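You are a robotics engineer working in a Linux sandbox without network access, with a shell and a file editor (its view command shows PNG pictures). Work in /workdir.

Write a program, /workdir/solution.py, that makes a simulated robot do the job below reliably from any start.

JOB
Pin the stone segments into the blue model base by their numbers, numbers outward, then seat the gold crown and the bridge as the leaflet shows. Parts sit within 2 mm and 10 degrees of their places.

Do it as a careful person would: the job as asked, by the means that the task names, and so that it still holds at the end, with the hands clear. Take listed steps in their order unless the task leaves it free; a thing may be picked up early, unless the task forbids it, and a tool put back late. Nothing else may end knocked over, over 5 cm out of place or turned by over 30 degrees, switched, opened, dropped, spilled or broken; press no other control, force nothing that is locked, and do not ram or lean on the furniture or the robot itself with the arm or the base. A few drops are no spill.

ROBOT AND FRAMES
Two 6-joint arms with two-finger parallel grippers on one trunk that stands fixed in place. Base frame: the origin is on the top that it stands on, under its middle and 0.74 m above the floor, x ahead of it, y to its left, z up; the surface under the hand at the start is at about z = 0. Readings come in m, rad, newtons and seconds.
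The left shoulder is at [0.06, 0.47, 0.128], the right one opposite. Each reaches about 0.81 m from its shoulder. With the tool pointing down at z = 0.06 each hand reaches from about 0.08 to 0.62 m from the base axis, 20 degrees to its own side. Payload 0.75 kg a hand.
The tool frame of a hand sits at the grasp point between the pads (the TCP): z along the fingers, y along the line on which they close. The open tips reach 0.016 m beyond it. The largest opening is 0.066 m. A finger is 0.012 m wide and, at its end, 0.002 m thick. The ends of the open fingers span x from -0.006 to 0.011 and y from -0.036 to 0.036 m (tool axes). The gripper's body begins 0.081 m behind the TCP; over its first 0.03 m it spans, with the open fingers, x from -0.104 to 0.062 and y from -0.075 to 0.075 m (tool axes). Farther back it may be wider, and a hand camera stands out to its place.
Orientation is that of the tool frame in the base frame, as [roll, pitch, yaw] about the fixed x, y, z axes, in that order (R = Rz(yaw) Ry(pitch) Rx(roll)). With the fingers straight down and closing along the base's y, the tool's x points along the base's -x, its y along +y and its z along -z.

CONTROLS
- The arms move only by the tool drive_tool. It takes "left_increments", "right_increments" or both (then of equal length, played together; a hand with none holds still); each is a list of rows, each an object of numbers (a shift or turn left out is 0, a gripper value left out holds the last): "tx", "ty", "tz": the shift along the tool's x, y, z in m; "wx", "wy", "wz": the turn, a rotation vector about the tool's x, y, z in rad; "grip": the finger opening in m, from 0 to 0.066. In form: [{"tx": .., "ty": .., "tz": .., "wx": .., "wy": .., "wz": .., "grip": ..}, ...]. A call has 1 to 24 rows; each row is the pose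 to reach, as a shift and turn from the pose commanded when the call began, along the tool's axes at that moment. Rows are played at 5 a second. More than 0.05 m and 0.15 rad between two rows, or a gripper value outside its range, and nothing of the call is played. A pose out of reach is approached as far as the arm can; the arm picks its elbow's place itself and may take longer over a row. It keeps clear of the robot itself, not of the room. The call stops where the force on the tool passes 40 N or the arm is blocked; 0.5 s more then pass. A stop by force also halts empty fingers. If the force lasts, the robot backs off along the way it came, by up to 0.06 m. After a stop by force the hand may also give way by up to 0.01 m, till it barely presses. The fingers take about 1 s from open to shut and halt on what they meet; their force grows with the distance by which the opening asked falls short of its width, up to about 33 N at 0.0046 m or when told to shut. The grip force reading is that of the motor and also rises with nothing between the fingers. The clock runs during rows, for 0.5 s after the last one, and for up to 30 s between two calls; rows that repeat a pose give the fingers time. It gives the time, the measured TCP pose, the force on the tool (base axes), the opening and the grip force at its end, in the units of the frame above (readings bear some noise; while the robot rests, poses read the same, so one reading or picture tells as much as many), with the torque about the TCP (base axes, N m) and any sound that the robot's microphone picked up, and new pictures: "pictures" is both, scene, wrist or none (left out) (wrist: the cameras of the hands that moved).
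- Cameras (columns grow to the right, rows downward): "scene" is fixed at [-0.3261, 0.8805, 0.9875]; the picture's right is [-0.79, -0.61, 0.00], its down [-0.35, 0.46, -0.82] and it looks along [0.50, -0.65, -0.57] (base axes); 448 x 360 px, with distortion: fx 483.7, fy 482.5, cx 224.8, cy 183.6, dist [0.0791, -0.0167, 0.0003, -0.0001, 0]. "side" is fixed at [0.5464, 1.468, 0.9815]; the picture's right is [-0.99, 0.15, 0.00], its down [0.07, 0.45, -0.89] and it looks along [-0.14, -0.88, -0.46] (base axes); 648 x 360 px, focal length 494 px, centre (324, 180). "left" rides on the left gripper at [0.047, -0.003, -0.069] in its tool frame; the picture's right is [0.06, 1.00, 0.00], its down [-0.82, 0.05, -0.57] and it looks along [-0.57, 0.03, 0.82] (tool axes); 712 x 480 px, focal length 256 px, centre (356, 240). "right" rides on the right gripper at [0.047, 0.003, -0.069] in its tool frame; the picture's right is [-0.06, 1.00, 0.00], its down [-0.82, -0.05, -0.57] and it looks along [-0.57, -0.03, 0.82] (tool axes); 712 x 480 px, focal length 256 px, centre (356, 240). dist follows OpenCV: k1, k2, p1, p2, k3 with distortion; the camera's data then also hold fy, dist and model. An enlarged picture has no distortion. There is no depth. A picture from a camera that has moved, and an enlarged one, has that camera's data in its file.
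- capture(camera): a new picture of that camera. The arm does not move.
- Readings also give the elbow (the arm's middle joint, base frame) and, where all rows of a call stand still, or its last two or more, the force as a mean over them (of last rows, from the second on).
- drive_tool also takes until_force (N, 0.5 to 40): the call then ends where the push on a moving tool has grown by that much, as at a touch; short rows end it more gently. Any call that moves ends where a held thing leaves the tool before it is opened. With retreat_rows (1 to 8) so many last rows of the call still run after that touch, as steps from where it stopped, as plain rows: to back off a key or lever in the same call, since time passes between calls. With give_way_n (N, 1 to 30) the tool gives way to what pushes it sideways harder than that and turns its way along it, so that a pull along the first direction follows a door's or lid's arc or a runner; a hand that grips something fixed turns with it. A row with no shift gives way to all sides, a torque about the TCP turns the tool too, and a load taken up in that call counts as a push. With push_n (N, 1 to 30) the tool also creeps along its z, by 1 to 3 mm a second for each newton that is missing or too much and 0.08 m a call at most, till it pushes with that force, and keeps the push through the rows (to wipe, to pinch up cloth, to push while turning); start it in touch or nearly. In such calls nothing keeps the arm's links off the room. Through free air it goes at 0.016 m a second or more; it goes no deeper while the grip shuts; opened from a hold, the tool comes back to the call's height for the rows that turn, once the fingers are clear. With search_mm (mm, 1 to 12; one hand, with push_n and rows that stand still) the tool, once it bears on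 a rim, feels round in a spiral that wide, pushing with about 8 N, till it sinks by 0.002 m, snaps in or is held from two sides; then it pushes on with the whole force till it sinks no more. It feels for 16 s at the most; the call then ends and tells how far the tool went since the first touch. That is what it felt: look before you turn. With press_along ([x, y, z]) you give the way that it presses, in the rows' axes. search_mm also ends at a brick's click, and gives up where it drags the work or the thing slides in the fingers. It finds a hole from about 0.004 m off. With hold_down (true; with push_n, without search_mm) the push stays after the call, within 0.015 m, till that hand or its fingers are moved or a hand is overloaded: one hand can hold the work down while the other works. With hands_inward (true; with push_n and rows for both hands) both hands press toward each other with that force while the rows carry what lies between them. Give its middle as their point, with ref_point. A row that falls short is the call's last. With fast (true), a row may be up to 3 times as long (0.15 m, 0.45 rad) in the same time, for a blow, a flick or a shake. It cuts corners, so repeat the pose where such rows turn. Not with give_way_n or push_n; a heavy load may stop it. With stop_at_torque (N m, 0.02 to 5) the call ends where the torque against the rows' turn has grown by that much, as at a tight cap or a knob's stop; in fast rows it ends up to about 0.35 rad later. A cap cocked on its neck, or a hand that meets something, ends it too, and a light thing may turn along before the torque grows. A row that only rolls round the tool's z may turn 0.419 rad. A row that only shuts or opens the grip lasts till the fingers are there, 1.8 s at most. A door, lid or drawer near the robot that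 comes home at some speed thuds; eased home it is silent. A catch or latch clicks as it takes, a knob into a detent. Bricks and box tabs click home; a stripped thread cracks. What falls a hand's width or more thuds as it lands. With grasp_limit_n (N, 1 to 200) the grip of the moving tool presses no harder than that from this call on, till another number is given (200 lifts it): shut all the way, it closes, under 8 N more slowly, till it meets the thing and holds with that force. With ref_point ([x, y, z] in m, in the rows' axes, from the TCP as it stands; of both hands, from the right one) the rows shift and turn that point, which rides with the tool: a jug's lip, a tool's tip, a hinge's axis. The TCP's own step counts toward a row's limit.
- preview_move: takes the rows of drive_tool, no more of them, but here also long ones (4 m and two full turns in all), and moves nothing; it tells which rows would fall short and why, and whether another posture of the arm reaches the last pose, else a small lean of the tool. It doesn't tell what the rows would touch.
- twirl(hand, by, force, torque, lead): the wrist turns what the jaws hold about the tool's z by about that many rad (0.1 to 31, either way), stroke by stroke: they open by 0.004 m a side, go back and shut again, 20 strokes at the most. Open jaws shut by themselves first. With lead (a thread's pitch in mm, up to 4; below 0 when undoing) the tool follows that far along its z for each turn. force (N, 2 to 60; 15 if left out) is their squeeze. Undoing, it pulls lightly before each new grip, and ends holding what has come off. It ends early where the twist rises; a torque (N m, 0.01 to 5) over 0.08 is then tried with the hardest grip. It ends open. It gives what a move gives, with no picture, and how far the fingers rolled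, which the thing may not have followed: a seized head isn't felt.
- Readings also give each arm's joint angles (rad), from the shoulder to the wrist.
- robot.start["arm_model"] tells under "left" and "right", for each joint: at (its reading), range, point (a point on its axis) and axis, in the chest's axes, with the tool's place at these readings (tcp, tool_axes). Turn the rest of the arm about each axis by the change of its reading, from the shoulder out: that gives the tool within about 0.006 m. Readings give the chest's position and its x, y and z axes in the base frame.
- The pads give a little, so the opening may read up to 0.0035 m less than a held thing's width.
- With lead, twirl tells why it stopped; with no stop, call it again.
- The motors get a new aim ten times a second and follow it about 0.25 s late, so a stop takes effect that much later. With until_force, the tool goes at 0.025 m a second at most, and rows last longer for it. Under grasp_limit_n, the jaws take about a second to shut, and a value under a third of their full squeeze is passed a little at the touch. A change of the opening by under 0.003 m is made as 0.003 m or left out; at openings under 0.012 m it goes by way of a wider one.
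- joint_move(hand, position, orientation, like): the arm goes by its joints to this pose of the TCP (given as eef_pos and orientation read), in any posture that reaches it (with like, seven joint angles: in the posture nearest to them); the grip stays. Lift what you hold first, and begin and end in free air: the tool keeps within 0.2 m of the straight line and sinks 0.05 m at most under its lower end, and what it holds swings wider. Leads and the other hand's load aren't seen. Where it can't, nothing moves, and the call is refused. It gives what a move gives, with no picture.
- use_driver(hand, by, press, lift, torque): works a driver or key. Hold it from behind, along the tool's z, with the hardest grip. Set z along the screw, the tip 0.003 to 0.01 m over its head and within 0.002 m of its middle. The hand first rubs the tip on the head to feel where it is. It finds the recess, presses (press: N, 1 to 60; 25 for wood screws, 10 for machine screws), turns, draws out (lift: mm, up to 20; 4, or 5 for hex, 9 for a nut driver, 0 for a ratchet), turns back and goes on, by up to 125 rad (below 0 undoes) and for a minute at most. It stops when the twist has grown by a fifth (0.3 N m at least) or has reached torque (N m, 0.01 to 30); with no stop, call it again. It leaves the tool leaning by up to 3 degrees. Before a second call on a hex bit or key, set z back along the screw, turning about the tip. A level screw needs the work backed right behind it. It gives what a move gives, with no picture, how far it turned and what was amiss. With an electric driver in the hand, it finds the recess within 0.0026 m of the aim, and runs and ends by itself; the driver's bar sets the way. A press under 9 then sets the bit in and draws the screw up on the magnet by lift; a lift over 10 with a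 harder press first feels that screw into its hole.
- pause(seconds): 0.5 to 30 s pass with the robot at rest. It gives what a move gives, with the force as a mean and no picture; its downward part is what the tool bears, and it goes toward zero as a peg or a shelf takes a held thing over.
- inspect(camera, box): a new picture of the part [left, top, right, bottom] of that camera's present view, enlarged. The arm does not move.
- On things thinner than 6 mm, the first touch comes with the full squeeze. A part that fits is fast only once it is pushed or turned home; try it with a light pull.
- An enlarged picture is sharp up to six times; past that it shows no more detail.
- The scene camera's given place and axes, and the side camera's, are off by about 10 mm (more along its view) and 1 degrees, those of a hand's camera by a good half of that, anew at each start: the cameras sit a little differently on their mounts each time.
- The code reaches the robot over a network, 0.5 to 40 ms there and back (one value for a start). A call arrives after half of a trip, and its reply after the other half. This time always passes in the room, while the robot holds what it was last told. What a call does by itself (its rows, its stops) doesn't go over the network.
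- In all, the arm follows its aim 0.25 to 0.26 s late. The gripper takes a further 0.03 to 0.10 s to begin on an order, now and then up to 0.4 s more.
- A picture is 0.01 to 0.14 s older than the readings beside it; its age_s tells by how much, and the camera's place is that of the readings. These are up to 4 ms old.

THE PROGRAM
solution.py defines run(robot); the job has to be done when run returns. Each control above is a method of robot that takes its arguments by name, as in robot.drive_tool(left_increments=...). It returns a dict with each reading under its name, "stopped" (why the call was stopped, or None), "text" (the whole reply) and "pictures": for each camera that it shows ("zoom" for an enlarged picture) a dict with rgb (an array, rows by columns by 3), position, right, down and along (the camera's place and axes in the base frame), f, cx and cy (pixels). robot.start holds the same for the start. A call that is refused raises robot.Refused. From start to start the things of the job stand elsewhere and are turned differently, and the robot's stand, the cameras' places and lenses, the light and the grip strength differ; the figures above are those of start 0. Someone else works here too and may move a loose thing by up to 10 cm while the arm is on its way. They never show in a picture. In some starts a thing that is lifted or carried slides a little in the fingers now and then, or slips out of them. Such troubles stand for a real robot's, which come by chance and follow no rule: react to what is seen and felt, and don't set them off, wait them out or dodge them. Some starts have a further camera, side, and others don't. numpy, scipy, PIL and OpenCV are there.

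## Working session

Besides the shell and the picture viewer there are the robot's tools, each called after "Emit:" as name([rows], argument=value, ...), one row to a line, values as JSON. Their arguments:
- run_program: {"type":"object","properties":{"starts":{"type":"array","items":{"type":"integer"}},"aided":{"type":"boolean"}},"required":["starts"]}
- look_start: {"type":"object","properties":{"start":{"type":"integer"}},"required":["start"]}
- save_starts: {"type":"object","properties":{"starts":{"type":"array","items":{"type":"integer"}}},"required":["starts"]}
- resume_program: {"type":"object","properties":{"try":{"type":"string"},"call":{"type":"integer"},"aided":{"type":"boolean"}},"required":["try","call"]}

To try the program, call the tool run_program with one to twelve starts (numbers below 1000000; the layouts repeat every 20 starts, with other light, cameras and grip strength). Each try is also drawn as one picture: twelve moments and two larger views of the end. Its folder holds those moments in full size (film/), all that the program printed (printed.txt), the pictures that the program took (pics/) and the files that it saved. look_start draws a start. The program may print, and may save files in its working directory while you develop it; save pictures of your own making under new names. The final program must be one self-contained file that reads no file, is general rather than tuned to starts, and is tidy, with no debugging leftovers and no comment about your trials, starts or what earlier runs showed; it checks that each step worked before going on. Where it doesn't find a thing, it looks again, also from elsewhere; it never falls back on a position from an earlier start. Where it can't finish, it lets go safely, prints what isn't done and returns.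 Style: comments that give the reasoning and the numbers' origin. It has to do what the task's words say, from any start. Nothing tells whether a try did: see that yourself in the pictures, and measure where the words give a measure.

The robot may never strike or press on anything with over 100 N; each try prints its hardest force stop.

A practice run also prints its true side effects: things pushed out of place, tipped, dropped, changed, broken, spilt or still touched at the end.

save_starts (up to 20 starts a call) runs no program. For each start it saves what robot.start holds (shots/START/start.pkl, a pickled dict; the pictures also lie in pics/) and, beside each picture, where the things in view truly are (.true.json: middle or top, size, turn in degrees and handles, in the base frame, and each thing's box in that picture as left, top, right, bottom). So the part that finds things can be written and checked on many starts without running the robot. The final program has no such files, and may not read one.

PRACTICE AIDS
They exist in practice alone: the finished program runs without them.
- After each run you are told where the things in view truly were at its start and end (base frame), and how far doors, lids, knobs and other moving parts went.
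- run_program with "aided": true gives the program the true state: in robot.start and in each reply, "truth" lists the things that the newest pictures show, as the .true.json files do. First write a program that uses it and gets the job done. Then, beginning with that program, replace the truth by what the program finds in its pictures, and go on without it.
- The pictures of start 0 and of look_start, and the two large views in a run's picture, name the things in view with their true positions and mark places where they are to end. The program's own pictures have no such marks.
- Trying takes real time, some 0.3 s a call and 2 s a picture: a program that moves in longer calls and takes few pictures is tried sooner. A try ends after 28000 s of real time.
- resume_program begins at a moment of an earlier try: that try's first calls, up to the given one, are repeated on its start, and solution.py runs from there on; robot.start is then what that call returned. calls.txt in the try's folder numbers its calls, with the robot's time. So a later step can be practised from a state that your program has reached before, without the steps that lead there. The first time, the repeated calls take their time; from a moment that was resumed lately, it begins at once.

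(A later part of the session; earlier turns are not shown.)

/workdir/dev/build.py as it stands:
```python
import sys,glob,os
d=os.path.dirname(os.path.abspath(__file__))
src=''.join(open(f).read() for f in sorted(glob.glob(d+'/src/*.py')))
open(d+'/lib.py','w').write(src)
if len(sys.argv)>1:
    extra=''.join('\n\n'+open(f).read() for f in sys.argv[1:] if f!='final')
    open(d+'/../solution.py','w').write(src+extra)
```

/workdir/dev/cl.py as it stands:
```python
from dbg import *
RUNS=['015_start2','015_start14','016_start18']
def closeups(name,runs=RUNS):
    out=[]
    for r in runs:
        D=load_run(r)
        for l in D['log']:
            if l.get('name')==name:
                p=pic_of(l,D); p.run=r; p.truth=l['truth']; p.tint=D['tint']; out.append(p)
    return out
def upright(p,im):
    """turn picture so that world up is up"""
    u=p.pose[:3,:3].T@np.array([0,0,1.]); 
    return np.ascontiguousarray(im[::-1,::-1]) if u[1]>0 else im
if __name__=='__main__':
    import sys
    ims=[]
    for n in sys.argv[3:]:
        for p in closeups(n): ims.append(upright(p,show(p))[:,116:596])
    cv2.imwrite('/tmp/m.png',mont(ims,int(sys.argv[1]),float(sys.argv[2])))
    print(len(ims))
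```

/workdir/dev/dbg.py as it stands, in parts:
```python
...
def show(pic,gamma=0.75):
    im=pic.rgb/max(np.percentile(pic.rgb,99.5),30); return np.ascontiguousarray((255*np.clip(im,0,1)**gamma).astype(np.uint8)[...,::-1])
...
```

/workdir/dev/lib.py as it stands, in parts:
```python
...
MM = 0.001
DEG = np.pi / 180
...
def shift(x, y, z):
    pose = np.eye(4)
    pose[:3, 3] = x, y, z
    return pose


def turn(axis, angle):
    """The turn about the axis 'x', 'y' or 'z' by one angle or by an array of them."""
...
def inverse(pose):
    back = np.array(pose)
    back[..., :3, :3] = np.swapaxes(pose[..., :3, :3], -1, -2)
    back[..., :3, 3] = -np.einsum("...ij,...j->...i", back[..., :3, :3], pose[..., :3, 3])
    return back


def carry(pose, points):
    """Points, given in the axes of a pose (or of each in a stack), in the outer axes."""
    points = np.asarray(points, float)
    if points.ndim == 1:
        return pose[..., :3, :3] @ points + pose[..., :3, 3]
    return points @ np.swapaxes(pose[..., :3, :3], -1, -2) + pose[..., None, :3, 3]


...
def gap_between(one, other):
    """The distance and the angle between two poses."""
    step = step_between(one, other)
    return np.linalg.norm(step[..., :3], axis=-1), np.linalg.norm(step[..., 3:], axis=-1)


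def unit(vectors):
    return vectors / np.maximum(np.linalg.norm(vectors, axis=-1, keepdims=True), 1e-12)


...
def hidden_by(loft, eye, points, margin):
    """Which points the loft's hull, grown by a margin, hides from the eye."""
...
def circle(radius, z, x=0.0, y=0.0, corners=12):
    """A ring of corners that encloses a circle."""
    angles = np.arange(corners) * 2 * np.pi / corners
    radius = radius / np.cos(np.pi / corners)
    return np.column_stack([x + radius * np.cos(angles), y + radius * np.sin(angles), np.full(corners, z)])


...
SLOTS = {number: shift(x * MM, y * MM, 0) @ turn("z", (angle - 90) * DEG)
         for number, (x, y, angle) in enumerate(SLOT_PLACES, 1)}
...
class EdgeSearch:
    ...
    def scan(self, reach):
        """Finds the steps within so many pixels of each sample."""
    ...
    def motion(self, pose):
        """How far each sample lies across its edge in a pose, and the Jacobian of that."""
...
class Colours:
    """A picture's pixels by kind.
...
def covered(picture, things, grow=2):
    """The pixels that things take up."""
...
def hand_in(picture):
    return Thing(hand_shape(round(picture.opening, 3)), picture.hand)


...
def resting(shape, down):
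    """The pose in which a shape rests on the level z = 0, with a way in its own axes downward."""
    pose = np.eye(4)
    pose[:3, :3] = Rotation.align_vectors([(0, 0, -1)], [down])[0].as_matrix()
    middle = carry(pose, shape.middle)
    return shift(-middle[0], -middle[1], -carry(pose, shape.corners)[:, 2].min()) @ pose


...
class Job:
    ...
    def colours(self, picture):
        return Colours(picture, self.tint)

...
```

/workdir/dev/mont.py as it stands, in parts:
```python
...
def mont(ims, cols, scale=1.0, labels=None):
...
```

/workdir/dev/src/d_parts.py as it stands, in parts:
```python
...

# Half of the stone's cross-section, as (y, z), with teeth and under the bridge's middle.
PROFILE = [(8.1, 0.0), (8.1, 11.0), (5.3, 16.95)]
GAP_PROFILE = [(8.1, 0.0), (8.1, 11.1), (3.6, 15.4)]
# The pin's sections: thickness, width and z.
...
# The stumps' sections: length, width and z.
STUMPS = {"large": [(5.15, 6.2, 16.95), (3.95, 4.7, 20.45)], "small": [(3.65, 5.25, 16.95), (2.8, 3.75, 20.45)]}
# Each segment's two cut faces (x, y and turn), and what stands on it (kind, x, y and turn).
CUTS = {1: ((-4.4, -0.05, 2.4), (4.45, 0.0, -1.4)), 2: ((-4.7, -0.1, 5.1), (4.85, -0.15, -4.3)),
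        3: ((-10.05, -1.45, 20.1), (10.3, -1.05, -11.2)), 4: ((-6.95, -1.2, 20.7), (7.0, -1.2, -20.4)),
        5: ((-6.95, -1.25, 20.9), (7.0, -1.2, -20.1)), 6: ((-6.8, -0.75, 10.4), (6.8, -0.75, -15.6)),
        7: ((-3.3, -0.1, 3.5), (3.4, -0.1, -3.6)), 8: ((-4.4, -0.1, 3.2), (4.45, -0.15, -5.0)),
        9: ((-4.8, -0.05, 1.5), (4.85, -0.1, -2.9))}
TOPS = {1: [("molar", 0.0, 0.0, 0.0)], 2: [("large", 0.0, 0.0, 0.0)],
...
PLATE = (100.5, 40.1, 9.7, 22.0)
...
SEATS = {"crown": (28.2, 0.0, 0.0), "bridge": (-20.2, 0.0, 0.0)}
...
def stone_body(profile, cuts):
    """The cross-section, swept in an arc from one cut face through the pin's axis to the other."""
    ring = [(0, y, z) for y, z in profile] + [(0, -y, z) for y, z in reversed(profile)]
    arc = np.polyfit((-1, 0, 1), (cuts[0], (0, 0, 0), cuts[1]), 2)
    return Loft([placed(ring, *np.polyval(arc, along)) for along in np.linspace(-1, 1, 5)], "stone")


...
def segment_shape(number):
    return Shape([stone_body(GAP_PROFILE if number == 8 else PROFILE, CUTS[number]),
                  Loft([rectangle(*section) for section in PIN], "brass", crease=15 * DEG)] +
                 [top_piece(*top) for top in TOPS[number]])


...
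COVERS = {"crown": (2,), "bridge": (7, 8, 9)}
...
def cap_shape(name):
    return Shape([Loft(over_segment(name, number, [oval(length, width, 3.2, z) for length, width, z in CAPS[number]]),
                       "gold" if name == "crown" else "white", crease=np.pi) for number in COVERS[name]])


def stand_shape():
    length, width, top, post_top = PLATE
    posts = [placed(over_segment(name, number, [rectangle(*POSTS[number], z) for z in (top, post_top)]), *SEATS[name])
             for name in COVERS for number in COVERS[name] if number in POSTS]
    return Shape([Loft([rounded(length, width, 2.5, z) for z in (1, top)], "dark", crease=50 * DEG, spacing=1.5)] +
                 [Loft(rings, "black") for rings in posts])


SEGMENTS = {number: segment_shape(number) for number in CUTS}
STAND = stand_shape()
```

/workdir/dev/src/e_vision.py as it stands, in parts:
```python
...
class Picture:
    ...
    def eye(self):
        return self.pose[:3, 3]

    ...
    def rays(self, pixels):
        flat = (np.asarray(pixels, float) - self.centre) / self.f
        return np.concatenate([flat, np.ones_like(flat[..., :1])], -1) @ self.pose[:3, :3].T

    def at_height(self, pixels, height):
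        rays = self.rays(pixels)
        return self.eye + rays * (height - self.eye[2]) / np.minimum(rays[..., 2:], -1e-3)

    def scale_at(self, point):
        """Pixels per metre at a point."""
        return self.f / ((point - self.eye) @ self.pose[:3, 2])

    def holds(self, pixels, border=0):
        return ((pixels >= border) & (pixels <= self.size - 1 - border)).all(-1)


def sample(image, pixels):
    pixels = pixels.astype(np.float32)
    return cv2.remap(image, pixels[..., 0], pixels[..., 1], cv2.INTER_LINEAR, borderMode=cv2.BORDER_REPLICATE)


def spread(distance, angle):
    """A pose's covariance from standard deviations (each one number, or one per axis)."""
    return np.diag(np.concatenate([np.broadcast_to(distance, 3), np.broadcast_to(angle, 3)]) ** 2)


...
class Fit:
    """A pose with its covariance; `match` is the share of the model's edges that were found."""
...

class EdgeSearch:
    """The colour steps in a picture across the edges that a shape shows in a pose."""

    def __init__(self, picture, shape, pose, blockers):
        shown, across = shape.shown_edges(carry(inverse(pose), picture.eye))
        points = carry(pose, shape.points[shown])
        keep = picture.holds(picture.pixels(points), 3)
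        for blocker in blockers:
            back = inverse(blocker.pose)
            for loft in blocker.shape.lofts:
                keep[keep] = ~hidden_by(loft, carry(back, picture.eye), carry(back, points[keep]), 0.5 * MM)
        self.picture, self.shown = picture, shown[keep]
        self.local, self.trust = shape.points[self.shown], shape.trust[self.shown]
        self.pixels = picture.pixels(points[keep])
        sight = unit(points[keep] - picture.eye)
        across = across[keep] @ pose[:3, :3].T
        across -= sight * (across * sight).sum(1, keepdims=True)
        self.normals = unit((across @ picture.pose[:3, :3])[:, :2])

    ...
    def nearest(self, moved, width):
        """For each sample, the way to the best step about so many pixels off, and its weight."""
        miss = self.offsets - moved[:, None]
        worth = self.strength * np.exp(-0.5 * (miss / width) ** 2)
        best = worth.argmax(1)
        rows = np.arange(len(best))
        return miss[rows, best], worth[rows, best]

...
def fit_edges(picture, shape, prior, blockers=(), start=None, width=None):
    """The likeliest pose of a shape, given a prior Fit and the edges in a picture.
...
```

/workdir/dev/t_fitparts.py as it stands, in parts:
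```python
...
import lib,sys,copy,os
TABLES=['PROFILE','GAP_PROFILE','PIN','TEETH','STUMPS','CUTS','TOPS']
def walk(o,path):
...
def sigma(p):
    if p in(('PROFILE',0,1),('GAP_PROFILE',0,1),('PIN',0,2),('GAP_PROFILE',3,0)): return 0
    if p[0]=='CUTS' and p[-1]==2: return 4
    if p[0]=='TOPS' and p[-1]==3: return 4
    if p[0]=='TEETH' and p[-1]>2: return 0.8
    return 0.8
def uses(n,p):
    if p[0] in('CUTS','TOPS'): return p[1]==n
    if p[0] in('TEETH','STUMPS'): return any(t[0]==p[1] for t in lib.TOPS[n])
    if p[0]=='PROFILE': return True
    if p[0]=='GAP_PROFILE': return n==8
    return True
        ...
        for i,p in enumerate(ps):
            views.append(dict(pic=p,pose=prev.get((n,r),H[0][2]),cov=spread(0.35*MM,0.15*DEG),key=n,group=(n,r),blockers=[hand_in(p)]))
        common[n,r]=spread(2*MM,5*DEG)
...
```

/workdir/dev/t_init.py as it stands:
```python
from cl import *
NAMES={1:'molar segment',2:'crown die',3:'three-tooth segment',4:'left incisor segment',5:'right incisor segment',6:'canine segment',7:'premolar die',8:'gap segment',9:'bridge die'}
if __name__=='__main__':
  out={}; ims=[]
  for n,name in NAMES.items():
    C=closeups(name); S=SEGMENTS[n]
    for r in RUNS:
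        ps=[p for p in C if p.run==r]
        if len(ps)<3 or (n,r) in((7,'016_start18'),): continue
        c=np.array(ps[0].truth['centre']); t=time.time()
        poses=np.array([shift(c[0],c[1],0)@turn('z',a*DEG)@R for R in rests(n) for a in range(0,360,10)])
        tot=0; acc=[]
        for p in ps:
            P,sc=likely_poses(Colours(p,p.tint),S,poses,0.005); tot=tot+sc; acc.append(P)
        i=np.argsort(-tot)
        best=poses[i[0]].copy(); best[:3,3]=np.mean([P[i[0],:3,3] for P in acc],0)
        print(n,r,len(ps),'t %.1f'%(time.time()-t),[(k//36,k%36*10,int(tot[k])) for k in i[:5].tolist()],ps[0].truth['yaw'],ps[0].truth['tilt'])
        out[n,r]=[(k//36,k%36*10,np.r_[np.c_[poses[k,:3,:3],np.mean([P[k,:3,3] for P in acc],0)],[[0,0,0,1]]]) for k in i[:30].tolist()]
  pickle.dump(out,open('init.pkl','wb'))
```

View /tmp/m.png

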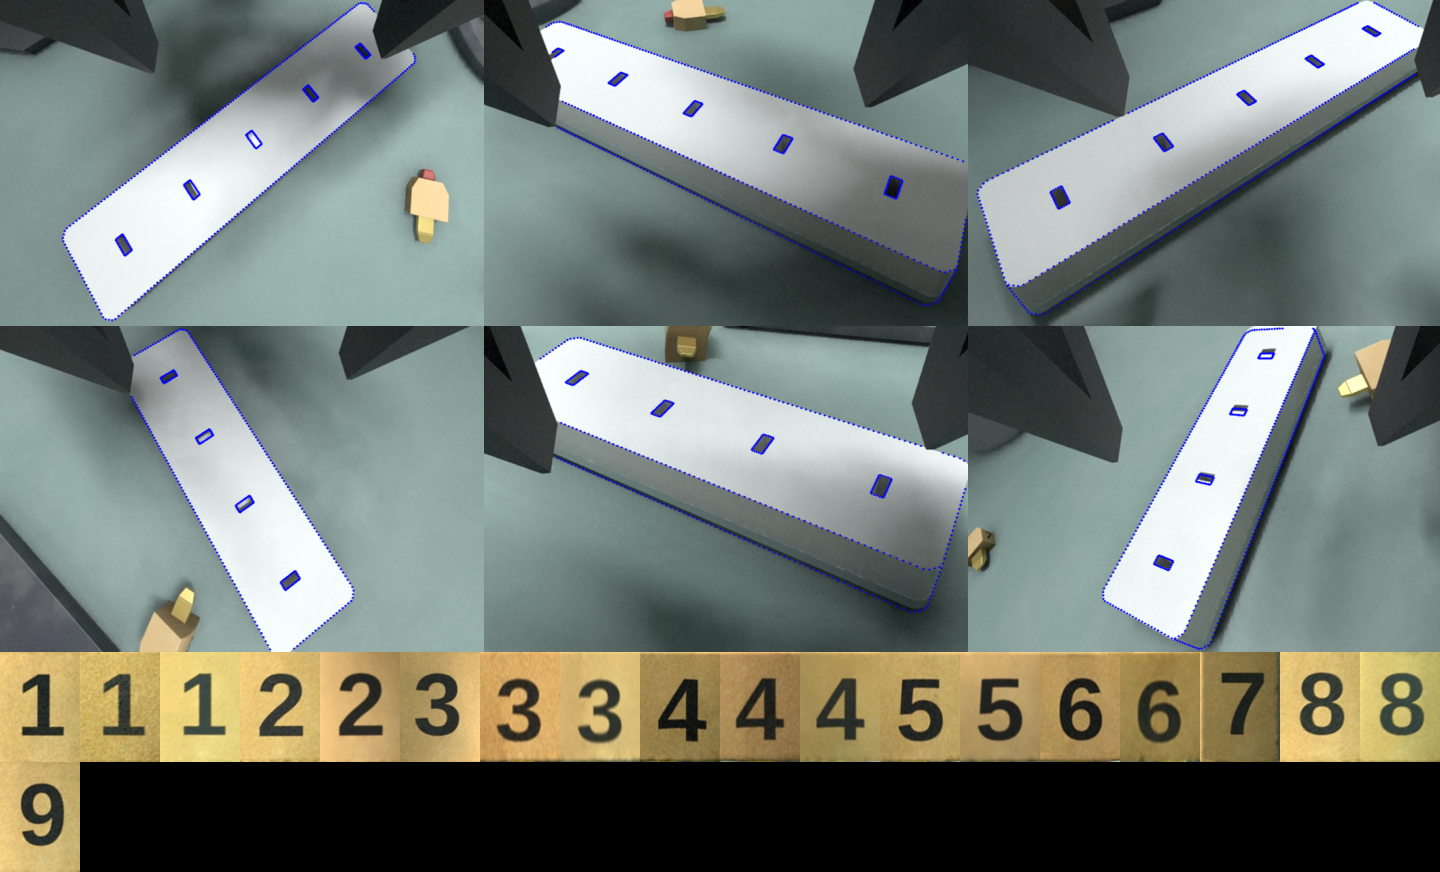

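```bash
cd /workdir/dev
python3 - <<'E'
from dbg import *
G=pickle.load(open('glyphs.pkl','rb')); cols=[]
for n in G:
    acc=[]
    for g in G[n]:
        b=g.mean(2); hi=np.median(b[15:95,12:68]); lo=np.percentile(b[15:95,12:68],4); d=np.clip((hi-b)/(hi-lo),0,1); d[:14]=0; d[97:]=0; d[:,:10]=0; d[:,70:]=0
        ys,xs=np.nonzero(d>0.5); cx,cy=(xs.min()+xs.max())/2,(ys.min()+ys.max())/2
        acc.append(cv2.getRectSubPix(d.astype(np.float32),(50,65),(cx,cy)))
    a=cv2.resize(np.mean(acc,0),(10,13),interpolation=cv2.INTER_AREA); cols.append(a)
rows=[' '.join(''.join('#' if v>0.62 else '+' if v>0.27 else '.' for v in c[r]) for c in cols) for r in range(13)]
txt='\n'.join('    '+r for r in rows); print(txt); open('/tmp/digits.txt','w').write(txt)
E
python3 - <<'E'
p='/workdir/dev/src/d_parts.py'; s=open(p).read()
a=s.index("SEGMENTS = {number: segment")
s=s[:a]+'''SEGMENTS = {number: segment_shape(number) for number in CUTS}
PARTS = {**SEGMENTS, **{name: cap_shape(name) for name in COVERS}}
STAND = stand_shape()
ON_STAND = {name: shift(x * MM, y * MM, PLATE[3] * MM) @ turn("z", angle * DEG) for name, (x, y, angle) in SEATS.items()}
ON_BASE = {**SLOTS, "crown": SLOTS[2] @ shift(0, 0, PROFILE[2][1] * MM), "bridge": SLOTS[8] @ shift(0, 0, PROFILE[2][1] * MM)}

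# The numbers on the outer faces, in squares of half a millimetre, centred 5.6 mm above the foot.
DIGIT_ROWS = """
'''+open('/tmp/digits.txt').read()+'''
""".split()
DIGITS = {number: np.array([[".+#".index(mark) for mark in row] for row in DIGIT_ROWS[number - 1::9]], np.float32)
          for number in SEGMENTS}
'''
open(p,'w').write(s)
E
cat > src/k_recognition.py <<'E'


# ---------------------------------------------------------------------------
# Telling which part lies how
# ---------------------------------------------------------------------------

def resting(shape, down):
    """The pose in which a shape rests on the level z = 0, with a way in its own axes downward."""
    pose = np.eye(4)
    pose[:3, :3] = Rotation.align_vectors([(0, 0, -1)], [down])[0].as_matrix()
    middle = carry(pose, shape.middle)
    return shift(-middle[0], -middle[1], -carry(pose, shape.corners)[:, 2].min()) @ pose


def rests(name):
    """The ways in which a part rests: upright, on an end (a cut face), on a side or upside down."""
    if name in SEGMENTS:
        left, right = (cut[2] * DEG for cut in CUTS[name])
        downs = [(0, 0, -1), (-np.cos(left), -np.sin(left), 0), (np.cos(right), np.sin(right), 0), (0, 1, 0), (0, -1, 0)]
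    elif name == "crown":
        downs = [(0, 0, -1), (1, 0, 0), (0, 1, 0), (0, 0, 1)]
    else:
        downs = [(0, 0, -1), (0, 1, 0), (0, -1, 0), (0, 0, 1)]
    return np.array([resting(PARTS[name], down) for down in downs])


def error_of(name, pose, goal):
    """How far (m, rad) a part's pose is from another; the crown looks the same after half a turn."""
    middle = shift(*PARTS[name].middle)
    halves = (0, np.pi) if name == "crown" else (0,)
    return min((gap_between(pose @ middle, goal @ middle @ turn("z", half)) for half in halves), key=lambda gap: gap[1])


PAINTS = ("stone", "brass", "red", "gold", "white")


class View:
    """A picture in which parts are sought, and the things that may hide them."""

    def __init__(self, colours, others):
        self.picture = colours.picture
        self.blockers = [hand_in(self.picture)] + [thing for thing in others if in_sight(self.picture, thing)]
        red, blue = colours.red, colours.blueness
        warm = np.clip((red - blue - 0.25) / 0.2, 0, 1)
        crimson = np.clip((red + blue - 0.25) / 0.25, 0, 1) * warm
        yellow = np.clip((-blue - 1.45 * red) / 0.3, 0, 1) * warm
        # Metal may mirror the lamps, and then it is white.
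        glare = 0.55 * ((colours.bright > 1.1 * colours.level) & ~colours.table)
        chances = {"stone": warm * (1 - crimson) * (1 - 0.6 * yellow), "red": 1.5 * crimson + 0.2 * warm,
                   "brass": np.maximum(warm * (1 - crimson) * (0.6 + 0.6 * yellow), glare),
                   "gold": np.maximum(1.3 * yellow, glare),
                   "white": (np.hypot(red - 0.18, blue + 0.12) < 0.13) & (colours.bright > 0.6 * colours.level)}
        known = covered(self.picture, [thing for thing in self.blockers if thing.shape in PARTS.values()])
        # From -1 to about 1: how much a pixel speaks against or for each paint.
        self.odds = np.dstack([(2 * chances[paint] - 1) * (colours.free & ~known) for paint in PAINTS]).astype(np.float32)

    def likely_poses(self, shape, poses, reach):
        """Slides each pose by up to `reach` over its level, to where the colours suit it best.

        Returns the poses and their scores, in square millimetres that suit.
        """
        picture, grain = self.picture, 0.8 * MM
        middles = carry(poses, shape.middle)
        shrink = 1 / (grain * picture.scale_at(middles.mean(0)))
        half, slack = int(shape.radius / grain) + 2, int(reach / grain) + 1
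        used = sorted({PAINTS.index(loft.paint) for loft in shape.lofts})
        odds = cv2.resize(self.odds[..., used], None, fx=shrink, fy=shrink, interpolation=cv2.INTER_AREA)
        masks = np.eye(len(PAINTS) + 1, dtype=np.float32)[:, 1:][:, used]
        centres = picture.pixels(middles)
        corners = [(picture.pixels(carry(poses, loft.outer_corners)) - centres[:, None]) * shrink + half for loft in shape.lofts]
        orders = paint_order(shape, poses, picture.eye)
        poses, scores = poses.copy(), np.zeros(len(poses))
        for i, centre in enumerate(centres):
            labels = painted(shape, [each[i] for each in corners], orders[i], (2 * half + 1,) * 2)
            window = cv2.warpAffine(odds, np.c_[np.eye(2), half + slack + 0.5 - (centre + 0.5) * shrink], (2 * (half + slack) + 1,) * 2)
            _, scores[i], _, place = cv2.minMaxLoc(cv2.matchTemplate(window, masks[labels], cv2.TM_CCORR))
            poses[i, :3, 3] += picture.at_height(centre + (np.array(place) - slack) / shrink, middles[i, 2]) - middles[i]
        return poses, scores * (grain / MM) ** 2

    def colour_score(self, shape, pose):
        """The square millimetres of the picture that suit a shape's paints, less those that don't."""
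        picture = self.picture
        corners = [picture.pixels(carry(pose, loft.outer_corners)) for loft in shape.lofts]
        labels = painted(shape, corners, paint_order(shape, pose, picture.eye), picture.size)[::2, ::2]
        inside = labels > 0
        return 4 * self.odds[::2, ::2][inside, labels[inside] - 1].sum() / (MM * picture.scale_at(pose[:3, 3])) ** 2

    def digit_match(self, number, pose):
        """How like its number (up to 1) a segment's outer face looks; None if that does not show."""
        x, z = np.meshgrid(np.arange(3.125, -3.2, -0.25), np.arange(9.725, 1.4, -0.25))
        face = carry(pose, np.column_stack([x.ravel(), np.full(x.size, PROFILE[0][0] + 0.2), z.ravel()]) * MM)
        picture, pixels = self.picture, self.picture.pixels(face)
        if unit(picture.eye - face.mean(0)) @ pose[:3, 1] < 0.25 or not picture.holds(pixels).all():
            return None
        if hidden(picture, face[::7], self.blockers).mean() > 0.15:
            return None
        patch = sample(picture.rgb[..., 0], pixels.reshape(*x.shape, 2))
        if patch.std() < 0.12 * patch.mean():
            return 0.0
        return cv2.matchTemplate(-patch, cv2.resize(DIGITS[number], None, fx=2, fy=2), cv2.TM_CCOEFF_NORMED).max()


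def in_sight(picture, thing):
    """Whether any of a thing may lie within a picture's frame."""
    way = thing.middle - picture.eye
    distance = np.linalg.norm(way)
    axis, corner = unit(picture.rays([picture.size / 2, (0, 0)]))
    return np.arccos(way @ axis / distance) < 1.2 * np.arccos(axis @ corner) + np.arcsin(min(thing.shape.radius / distance, 1))


def paint_order(shape, poses, eye):
    """A shape's lofts from the farthest to the nearest."""
    return np.argsort(-np.linalg.norm(carry(poses, [loft.corners.mean(0) for loft in shape.lofts]) - eye, axis=-1))


def painted(shape, corners, order, size):
    """An image of the paints' numbers (from 1), given the pixels of each loft's corners."""
    labels = np.zeros(size[::-1], np.uint8)
    for index in order:
        outline = cv2.convexHull((corners[index] * 8).astype(np.int32))
        cv2.fillConvexPoly(labels, outline, 1 + PAINTS.index(shape.lofts[index].paint), shift=3)
    return labels


@dataclass(eq=False)
class Guess:
    """A part in a pose, and how well that explains the views so far."""
    name: object
    fit: Fit
    score: float = 0.0
    matches: list = field(default_factory=list)
    read: bool = False      # its number has been seen where it should be

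    def weigh(self, views):
        """Fits it to the views that it has not met yet."""
        for view in views[len(self.matches):]:
            # Pictures from different postures agree to about 0.4 mm.
            prior = Fit(self.fit.pose, self.fit.cov + spread(0.4 * MM, 0.4 * DEG))
            self.fit = fit_edges(view.picture, PARTS[self.name], prior, view.blockers)
            self.matches.append(self.fit.match)
            # The right shape finds over 0.9 of its edges and a wrong one about 0.7; the right
            # digit matches by 0.9 and a wrong one by 0.6. The weights make these as telling as the colours.
            self.score += view.colour_score(PARTS[self.name], self.fit.pose) + 200 * (self.fit.match - 1)
            digit = view.digit_match(self.name, self.fit.pose) if self.name in SEGMENTS else None
            if digit is not None:
                self.score += 250 * (max(digit, 0.4) - 0.7)
                self.read |= digit > 0.78
        return self

    def differs(self, other):
        return self.name != other.name or error_of(self.name, self.fit.pose, other.fit.pose)[1] > 25 * DEG


def first_guesses(view, names, spot, level, slots):
    """The likeliest ways in which the named parts may rest on a level near a spot, or stand in slots."""
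    yaws = turn("z", np.arange(30) * 12 * DEG)
    found = []
    for name in names:
        for rest in rests(name):
            poses, scores = view.likely_poses(PARTS[name], shift(*spot[:2], level) @ yaws @ rest, 14 * MM)
            peaks = np.flatnonzero((scores >= np.roll(scores, 1)) & (scores > np.roll(scores, -1)))
            found += [(scores[i], name, poses[i]) for i in peaks]
        if slots and name in SEGMENTS:
            poses, scores = view.likely_poses(PARTS[name], np.array(slots), 3 * MM)
            found += [(score, name, pose) for score, pose in zip(scores, poses)]
    found.sort(key=lambda guess: -guess[0])
    # It may lean on something, so even its tilt is in some doubt.
    return [Guess(name, Fit(pose, spread(1.2 * MM, 5 * DEG))) for score, name, pose in found[:32] if score > 0.7 * found[0][0]]


def best_guesses(guesses, views):
    """The guesses that differ from each other and are still worth keeping, the best first."""
    kept = []
    for guess in sorted((guess.weigh(views) for guess in guesses), key=lambda guess: -guess.score):
        if not kept or (guess.score > kept[0].score - 120 and all(guess.differs(other) for other in kept)):
            kept.append(guess)
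    return kept[:12]
E
python3 - <<'E'
p='/workdir/dev/src/e_vision.py'; s=open(p).read()
s=s.replace('''        keep = picture.holds(picture.pixels(points), 3)
        for blocker in blockers:
            back = inverse(blocker.pose)
            for loft in blocker.shape.lofts:
                keep[keep] = ~hidden_by(loft, carry(back, picture.eye), carry(back, points[keep]), 0.5 * MM)
''','''        keep = picture.holds(picture.pixels(points), 3) & ~hidden(picture, points, blockers)
''')
s=s.replace('''class EdgeSearch:''','''def hidden(picture, points, blockers):
    """Which points lie behind, or within half a millimetre of, any of some Things."""
    behind = np.zeros(len(points), bool)
    for blocker in blockers:
        back = inverse(blocker.pose)
        for loft in blocker.shape.lofts:
            behind |= hidden_by(loft, carry(back, picture.eye), carry(back, points), 0.5 * MM)
    return behind


class EdgeSearch:''')
open(p,'w').write(s)
E
python3 build.py; cat > t_recog.py <<'E'
from cl import *
from t_init import NAMES
import sys
P=pickle.load(open('partposes.pkl','rb')); rng=np.random.default_rng(0)
order=eval(sys.argv[1])
for n,name in NAMES.items():
    for r in RUNS:
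        ps=closeups(name,[r])
        if len(ps)<5 or (n,r)==(7,'016_start18'): continue
        c=np.array(ps[0].truth['centre'])+np.r_[rng.normal(0,.003,2),0]; V=[]; out=''; t=time.time()
        for k in order:
            V.append(View(Colours(ps[k],ps[k].tint),[]))
            if len(V)==1: G=first_guesses(V[0],list(PARTS),c,0,[]); out+=' n%d t%.1f'%(len(G),time.time()-t)
            G=best_guesses(G,V); b=G[0]
            ok=b.name==n and ((n,r) not in P or error_of(n,b.fit.pose,P[n,r])[1]<0.15)
            out+=' | %s%s m%.2f +%d(%s)%s'%(b.name,'' if ok else 'BAD',b.matches[-1],b.score-G[1].score if len(G)>1 else 999,G[1].name if len(G)>1 else '','R'*int(b.read))
        print(n,r[-2:],out,'t%.1f'%(time.time()-t))
E
python3 t_recog.py "(0,1,3)"
```

```text
    ....++.... ...+##+... ...+##+... .....+++.. .++#####+. ....+++... .########. ...+##+... ...+##+...
    ..+###+... .+######+. ..######+. ....+###.. .#######+. ..+#####.. .########. .+######+. .+######..
    .#####+... .###..###. .###..###. ....####.. .##+...... .+##+.##+. ......+##. .###..###. .###.+##+.
    .#..##+... .##...+##. .##...+##. ...+#+##.. .##+...... .##+...+.. ......##+. .##+..+##. .##...+##.
    ....##+... ......+##. ......+##. ...##.##.. .##++++... .##....... .....+##.. .##+..+##. .##...+##.
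    ....##+... ......##+. ....+###.. ..##..##.. .#######.. .##+####.. .....##... ..######.. .##+..+##.
    ....##+... ....+###.. ....###+.. .+#+..##.. .###++###. .###++###. ....##+... ..+#####.. .###++###.
    ....##+... ...+###... .....+###. .##...##.. .++...+##. .##+..+##. ...+##.... .##+..+##. ..####+##.
    ....##+... ..+##+.... .......##. +##+####++ .......##+ .##....##. ...###.... +##....##+ ...++..##.
    ....##+... .+##+..... .+#....##+ ########## .++....##+ .##+..+##. ...##+.... +##....##+ ..+...+##.
    ....##+... .###...... .###..+##. ......##+. .##+..###. .###..###. ...##..... .##+..+##. .###.+##+.
    .########. +########+ .+######+. ......##.. .+######+. ..######+. ..+##..... .+######+. .+######..
    .++++++++. .########. ..++##++.. ......##.. ..++##+... ...+##+... ..+++..... ...+##+... ...+#++...
1 t2  n20 t3.5 | 1BAD m0.99 +5(1) | 1 m0.98 +102(1) | 1 m0.98 +999()R t4.5
1 14  n23 t3.3 | 1 m0.96 +0(1) | 1 m0.95 +111(1) | 1 m0.97 +999()R t4.3
2 t2  n11 t3.2 | 7BAD m0.88 +2(9) | 9BAD m0.86 +104(7) | 9BAD m0.83 +17(2) t3.8
2 18  n11 t3.1 | 9BAD m0.92 +5(2) | 2 m0.83 +2(9) | 2 m0.83 +114(9)R t3.8
3 t2  n32 t3.1 | 3 m0.94 +84(5) | 3 m0.92 +999()R | 3 m0.86 +999()R t4.2
3 14  n32 t3.9 | 3 m0.98 +999() | 3 m0.94 +999() | 3 m0.93 +999() t5.1
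3 18  n32 t3.0 | 3 m0.97 +999() | 3 m0.97 +999() | 3 m0.92 +999() t4.1
4 t2  n32 t3.1 | 4 m0.98 +3(5) | 4 m0.91 +6(5) | 4 m0.83 +10(5) t4.1
4 14  n32 t3.3 | 4 m0.98 +4(5) | 4 m0.86 +999()R | 4 m0.95 +999()R t4.3
4 18  n32 t2.9 | 4 m0.98 +5(5) | 4 m0.91 +8(5) | 4 m0.90 +999()R t3.8
5 t2  n32 t3.2 | 5 m0.82 +5(4) | 5 m0.90 +8(4) | 5 m0.94 +9(4) t4.3
5 14  n32 t3.2 | 4BAD m0.76 +37(6) | 4BAD m0.89 +999() | 4BAD m0.95 +999() t4.3
5 18  n32 t3.2 | 5 m0.98 +5(4) | 5 m0.91 +9(4) | 5 m0.92 +11(4) t4.1
6 t2  n32 t3.2 | 6 m0.96 +89(4) | 6 m0.94 +999() | 6 m0.90 +999() t4.1
6 18  n32 t3.1 | 6 m0.93 +94(4) | 6 m0.94 +999() | 6 m0.86 +999() t3.9
7 t2  n12 t3.2 | 7BAD m0.87 +11(2) | 7 m0.89 +999() | 7 m0.86 +999()R t3.8
8 t2  n10 t3.2 | 8 m0.99 +0(8) | 8 m0.97 +52(8) | 8 m0.96 +999()R t3.7
8 18  n9 t3.2 | 8 m1.00 +6(8) | 8 m0.94 +999() | 8 m0.95 +999()R t3.6
9 t2  n11 t2.9 | 2BAD m0.90 +5(7) | 9 m0.85 +2(2) | 9 m0.87 +999()R t3.4
9 18  n22 t2.6 | 9 m0.59 +5(2) | 2BAD m0.39 +14(9) | 2BAD m0.49 +19(9) t3.3
```

```bash
cd /workdir/dev && python3 - <<'E'
from cl import *
from t_init import NAMES
P=pickle.load(open('partposes.pkl','rb')); ims=[]
for n,r in((2,'015_start2'),(7,'015_start2'),(2,'016_start18')):
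    for p in closeups(NAMES[n],[r]):
        f=fit_edges(p,PARTS[n],Fit(P[n,r],spread(.001,.02)),[]); im=show(p)
        s=EdgeSearch(p,PARTS[n],f.pose,()); s.scan(8); w=s.nearest(s.motion(f.pose)[0],1.5*np.hypot(.5,.08*MM*p.scale_at(f.pose[:3,3])))[1]
        for u,k in zip(s.pixels,w): cv2.circle(im,(int(u[0]),int(u[1])),2,(255,0,0) if k>.3 else (0,255,255),-1)
        ims.append(im[:,86:626]); print('%.2f'%f.match,end=' ')
cv2.imwrite('/tmp/m.png',mont(ims,5,0.58))
E
```

```text
0.93 0.88 0.99 0.83 0.89 0.87 0.89 0.98 0.86 0.89 0.93 0.83 0.99 0.83 0.87 
```

View /tmp/m.png

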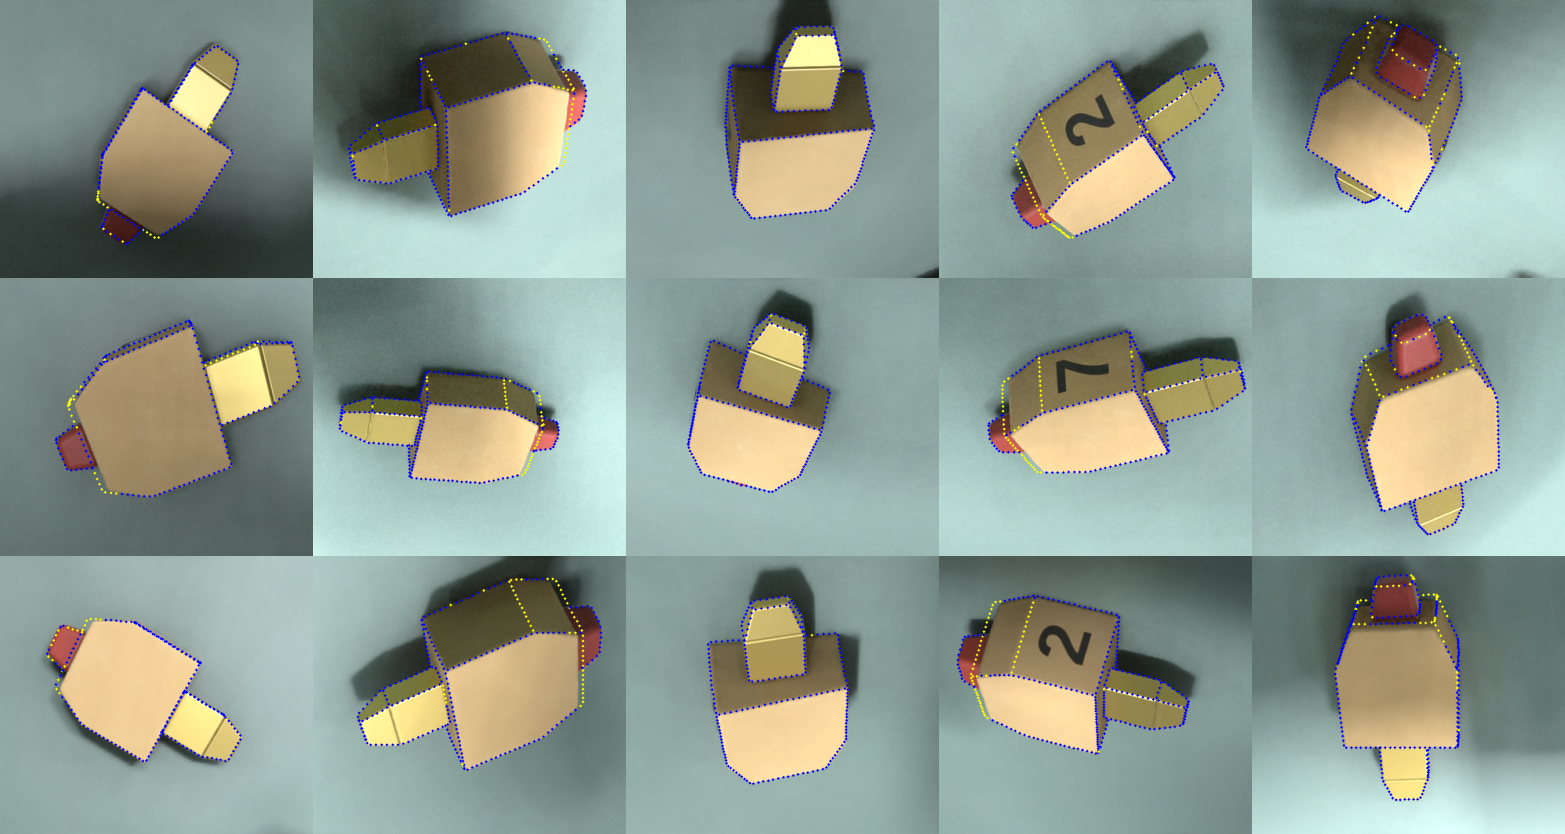

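```bash
cd /workdir/dev && python3 - <<'E'
p='src/d_parts.py'; s=open(p).read()
s=s.replace("# Half of the stone's cross-section, as (y, z), with teeth and under the bridge's middle.","# Half of the stone's cross-section, as (y, z): under teeth, under a stump, and in the gap.")
s=s.replace("GAP_PROFILE = [","DIE_PROFILE = [(8.1, 0.0), (8.1, 11.0), (5.5, 16.2)]\nGAP_PROFILE = [")
s=s.replace("(5.15, 6.2, 16.95)","(5.3, 6.4, 16.2)").replace("(3.65, 5.25, 16.95)","(3.8, 5.5, 16.2)")
s=s.replace("stone_body(GAP_PROFILE if number == 8 else PROFILE, CUTS[number])","stone_body(GAP_PROFILE if number == 8 else DIE_PROFILE if number in (2, 7, 9) else PROFILE, CUTS[number])")
s=s.replace("shift(0, 0, PROFILE[2][1] * MM)","shift(0, 0, DIE_PROFILE[2][1] * MM)")
open(p,'w').write(s)
s=open('t_fitparts.py').read()
s=s.replace("TABLES=['PROFILE',","TABLES=['PROFILE','DIE_PROFILE',").replace("('GAP_PROFILE',3,0)","('DIE_PROFILE',0,1)").replace("    if p[0]=='GAP_PROFILE'","    if p[0]=='DIE_PROFILE': return n in(2,7,9)\n    if p[0]=='GAP_PROFILE'").replace("cov=spread(0.35*MM,0.15*DEG)","cov=spread(0.3*MM,0.15*DEG)")
open('t_fitparts.py','w').write(s)
E
python3 build.py; python3 t_fitparts.py "(6,4,3,2.5,2,2,2)" | grep -v TOPS
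```

```text
match [0.98 0.99 0.98 0.99 0.96 0.99 0.96 0.98 0.98 0.94 0.99 0.99 0.93 0.94 1.   0.98 1.   0.96 0.92 1.   0.94 0.99 0.97 0.95 0.97 0.93 0.99 0.89 0.85 1.   0.96 0.89 0.95 0.97 1.   0.98 0.93 0.93 0.95
 1.   0.94 0.89 0.85 0.97 0.99 0.87 0.99 0.96 0.96 1.   0.92 0.98 0.92 0.94 0.85 0.93 0.92 0.94 0.95 0.96 0.91 0.93 0.98 0.96 0.99 0.96 0.96 0.94 0.99 0.99 0.95 0.98 0.92 0.96 0.96 0.95 0.99 0.86
 0.95 0.99 0.97 0.99 0.96 0.94 1.   0.98 1.   0.97 0.97 1.   0.95 0.98 0.97 0.92 1.   0.9  0.8  0.99 0.95]
t 27.58884286880493
PROFILE = [[8.08, 0.0], [8.11, 11.06], [5.37, 17.01]]
DIE_PROFILE = [[8.1, 0.0], [8.11, 11.15], [5.27, 16.16]]
GAP_PROFILE = [[8.1, 0.0], [8.1, 11.17], [3.57, 15.4]]
PIN = [[2.63, 6.89, 0.0], [2.82, 6.9, -7.03], [1.23, 4.11, -11.09]]
TEETH = {'molar': [4.49, 5.11, 6.63, 6.28, 5.05, 3.57], 'premolar': [3.08, 4.33, 6.77, 5.34, 4.51, 2.54], 'canine': [3.43, 3.69, 8.07, 2.9, 1.42, 2.27], 'central': [3.62, 3.1, 7.86, 9.34, 0.91, 3.04], 'lateral': [2.8, 3.11, 7.88, 8.74, 0.89, 2.88]}
STUMPS = {'large': [[5.62, 6.26, 16.17], [3.94, 4.71, 20.36]], 'small': [[4.18, 5.09, 16.38], [2.71, 3.83, 20.28]]}
CUTS = {1: [[-4.39, -0.03, 2.38], [4.46, -0.02, -1.36]], 2: [[-4.8, -0.14, 4.57], [4.86, -0.14, -4.25]], 3: [[-10.04, -1.4, 19.69], [10.31, -1.11, -11.6]], 4: [[-6.97, -1.22, 20.6], [6.99, -1.22, -20.57]], 5: [[-6.97, -1.26, 20.96], [7.02, -1.18, -20.1]], 6: [[-6.83, -0.72, 10.26], [6.79, -0.77, -15.67]], 7: [[-3.43, -0.11, 4.7], [3.43, -0.07, -3.66]], 8: [[-4.38, -0.09, 3.23], [4.44, -0.17, -5.02]], 9: [[-5.26, -0.14, -1.18], [4.88, -0.12, -2.94]]}
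```

```bash
cd /workdir/dev && python3 - <<'E'
p='src/d_parts.py'; s=open(p).read()
s=s.replace("PROFILE = [(8.1, 0.0), (8.1, 11.0), (5.3, 16.95)]","PROFILE = [(8.1, 0.0), (8.1, 11.05), (5.35, 17.0)]").replace("(8.1, 11.0), (5.5, 16.2)]","(8.1, 11.1), (5.3, 16.2)]")
s=s.replace("(5.3, 6.4, 16.2), (3.95, 4.7, 20.45)","(5.55, 6.3, 16.2), (3.95, 4.7, 20.35)").replace("(3.8, 5.5, 16.2), (2.8, 3.75, 20.45)","(4.15, 5.15, 16.2), (2.7, 3.8, 20.3)")
s=s.replace("((-4.7, -0.1, 5.1), (4.85","((-4.8, -0.15, 4.6), (4.85").replace("((-3.3, -0.1, 3.5), (3.4, -0.1, -3.6))","((-3.4, -0.1, 4.4), (3.45, -0.1, -3.9))").replace("9: ((-4.8, -0.05, 1.5)","9: ((-4.85, -0.05, 1.8)").replace("(-10.05, -1.45, 20.1), (10.3, -1.05, -11.2)","(-10.05, -1.4, 19.8), (10.3, -1.1, -11.5)")
open(p,'w').write(s)
p='src/k_recognition.py'; s=open(p).read()
a=s.index("def best_guesses")
s=s[:a]+'''def look_alikes(guess, names):
    """The guesses with the same body in the same place, but another number or the other side out."""
    halves = (0, np.pi) if guess.name in (1, 2, 7, 8, 9, "bridge") else (0,)
    family = next((family for family in ((1, 2, 7, 8, 9), (4, 5, 6)) if guess.name in family), (guess.name,))
    return [Guess(name, Fit(guess.fit.pose @ turn("z", half), spread(0.8 * MM, 3 * DEG)))
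            for name in family if name in names for half in halves]


def best_guesses(guesses, views, names):
    """The guesses that differ from each other and are still worth keeping, the best first."""
    guesses = [guess.weigh(views) for guess in guesses]
    guesses += [guess.weigh(views) for guess in look_alikes(max(guesses, key=lambda guess: guess.score), names)]
    kept = []
    for guess in sorted(guesses, key=lambda guess: -guess.score):
        if not kept or (guess.score > kept[0].score - 120 and all(guess.differs(other) for other in kept)):
            kept.append(guess)
    return kept[:12]
'''
open(p,'w').write(s)
E
sed -i 's/best_guesses(G,V)/best_guesses(G,V,list(PARTS))/' t_recog.py; python3 build.py; python3 t_recog.py "(0,1,3)" > /tmp/a.txt & python3 t_recog.py "(4,2,3)" > /tmp/b.txt; wait; cut -c1-110 /tmp/a.txt /tmp/b.txt
```

```text
1 t2  n20 t3.1 | 1BAD m0.99 +1(1) | 1 m0.98 +106(1) | 1 m0.99 +999()R t5.1
1 14  n22 t3.0 | 1BAD m0.96 +1(1) | 1 m0.95 +107(1) | 1 m0.97 +999()R t5.0
2 t2  n12 t3.0 | 9BAD m0.97 +0(9) | 2 m0.98 +1(9) | 2 m0.95 +112(9)R t4.8
2 18  n10 t3.0 | 9BAD m0.98 +2(2) | 2 m0.93 +6(9) | 2 m0.95 +113(9)R t4.7
3 t2  n32 t3.0 | 3 m0.95 +87(5) | 3 m0.92 +999()R | 3 m0.86 +999()R t4.2
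3 14  n32 t3.0 | 3 m0.99 +999() | 3 m0.94 +999() | 3 m0.93 +999() t4.2
3 18  n32 t3.0 | 3 m0.98 +999() | 3 m0.97 +999() | 3 m0.92 +999() t4.2
4 t2  n32 t3.0 | 4 m0.99 +3(5) | 4 m0.92 +6(5) | 4 m0.83 +9(5) t4.3
4 14  n32 t3.0 | 4 m0.99 +3(5) | 4 m0.86 +999()R | 4 m0.95 +999()R t4.3
4 18  n32 t3.0 | 4 m0.99 +4(5) | 4 m0.92 +6(5) | 4 m0.90 +999()R t4.2
5 t2  n32 t3.0 | 5 m0.82 +5(4) | 5 m0.92 +8(4) | 5 m0.94 +10(4) t4.4
5 14  n32 t3.1 | 5 m0.94 +18(4) | 5 m0.90 +23(4) | 5 m0.97 +33(4) t4.6
5 18  n32 t3.1 | 5 m0.98 +5(4) | 5 m0.95 +10(4) | 5 m0.93 +11(4) t4.4
6 t2  n32 t3.1 | 6 m0.99 +94(4) | 6 m0.94 +999() | 6 m0.90 +999() t4.4
6 18  n32 t3.0 | 6 m0.94 +88(4) | 6 m0.94 +999() | 6 m0.85 +999() t4.2
7 t2  n13 t2.9 | 7BAD m0.98 +4(7) | 7 m0.96 +999() | 7 m0.95 +999()R t4.8
8 t2  n10 t2.9 | 8BAD m1.00 +0(8) | 8 m0.97 +41(8) | 8 m0.96 +999()R t4.7
8 18  n9 t3.1 | 8 m1.00 +3(8) | 8 m0.94 +999() | 8 m0.95 +999()R t4.8
9 t2  n12 t2.4 | 9 m1.00 +0(2) | 9 m0.94 +11(2) | 9 m0.98 +999()R t3.6
9 18  n13 t2.7 | 2BAD m0.65 +2(9) | 9 m0.33 +47(2) | 2BAD m0.54 +15(7) t4.0
1 t2  n32 t3.0 | 1 m0.95 +12(1) | 1 m0.99 +25(1) | 1 m0.99 +100(1)R t5.1
1 14  n32 t2.9 | 1 m0.95 +9(1) | 1 m0.97 +22(1) | 1 m0.96 +88(1)R t4.9
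2 t2  n11 t2.8 | 9BAD m0.90 +1(2) | 2 m0.99 +0(9) | 2 m0.95 +109(9)R t4.4
2 18  n12 t2.8 | 9BAD m0.92 +1(2) | 2 m0.99 +1(9) | 2 m0.95 +109(9)R t4.4
3 t2  n32 t2.8 | 3 m0.85 +94(6) | 3 m0.99 +999() | 3 m0.87 +999() t4.2
3 14  n32 t2.8 | 3 m0.96 +999() | 3 m0.82 +999()R | 3 m0.94 +999()R t4.1
3 18  n32 t2.8 | 3 m0.94 +999() | 3 m0.93 +999()R | 3 m0.93 +999()R t4.1
4 t2  n32 t2.8 | 4 m0.95 +18(5) | 4 m0.95 +999()R | 4 m0.83 +999()R t4.4
4 14  n32 t2.8 | 4 m0.95 +15(5) | 4 m0.98 +999()R | 4 m0.95 +999()R t4.3
4 18  n32 t2.9 | 4 m0.93 +5(5) | 4 m0.95 +999()R | 4 m0.90 +999()R t4.5
5 t2  n32 t2.9 | 5 m0.94 +17(3) | 5 m0.90 +999()R | 5 m0.93 +999()R t4.4
5 14  n32 t2.9 | 5BAD m0.51 +4(4) | 6BAD m0.59 +13(4) | 6BAD m0.80 +32(5) t4.6
5 18  n32 t3.2 | 5 m0.97 +13(4) | 5 m0.91 +999()R | 5 m0.93 +999()R t4.8
6 t2  n32 t3.1 | 6 m0.95 +69(6) | 6 m0.98 +999()R | 6 m0.91 +999()R t4.9
6 18  n32 t3.0 | 6 m0.93 +92(6) | 6 m0.97 +999()R | 6 m0.84 +999()R t4.5
7 t2  n12 t3.1 | 7 m0.92 +63(7) | 7 m0.98 +108(7) | 7 m0.95 +999()R t5.1
8 t2  n18 t3.2 | 8 m0.95 +45(8) | 8 m0.99 +90(8) | 8 m0.96 +999()R t5.2
8 18  n21 t2.8 | 8 m0.91 +55(8) | 8 m0.97 +999() | 8 m0.95 +999()R t4.9
9 t2  n11 t3.1 | 9 m0.95 +3(2) | 9 m0.99 +10(2) | 9 m0.98 +118(9)R t4.9
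9 18  n32 t2.4 | 9 m0.26 +16(8) | 8BAD m0.15 +26(9) | 8BAD m0.24 +89(9) t4.8
```

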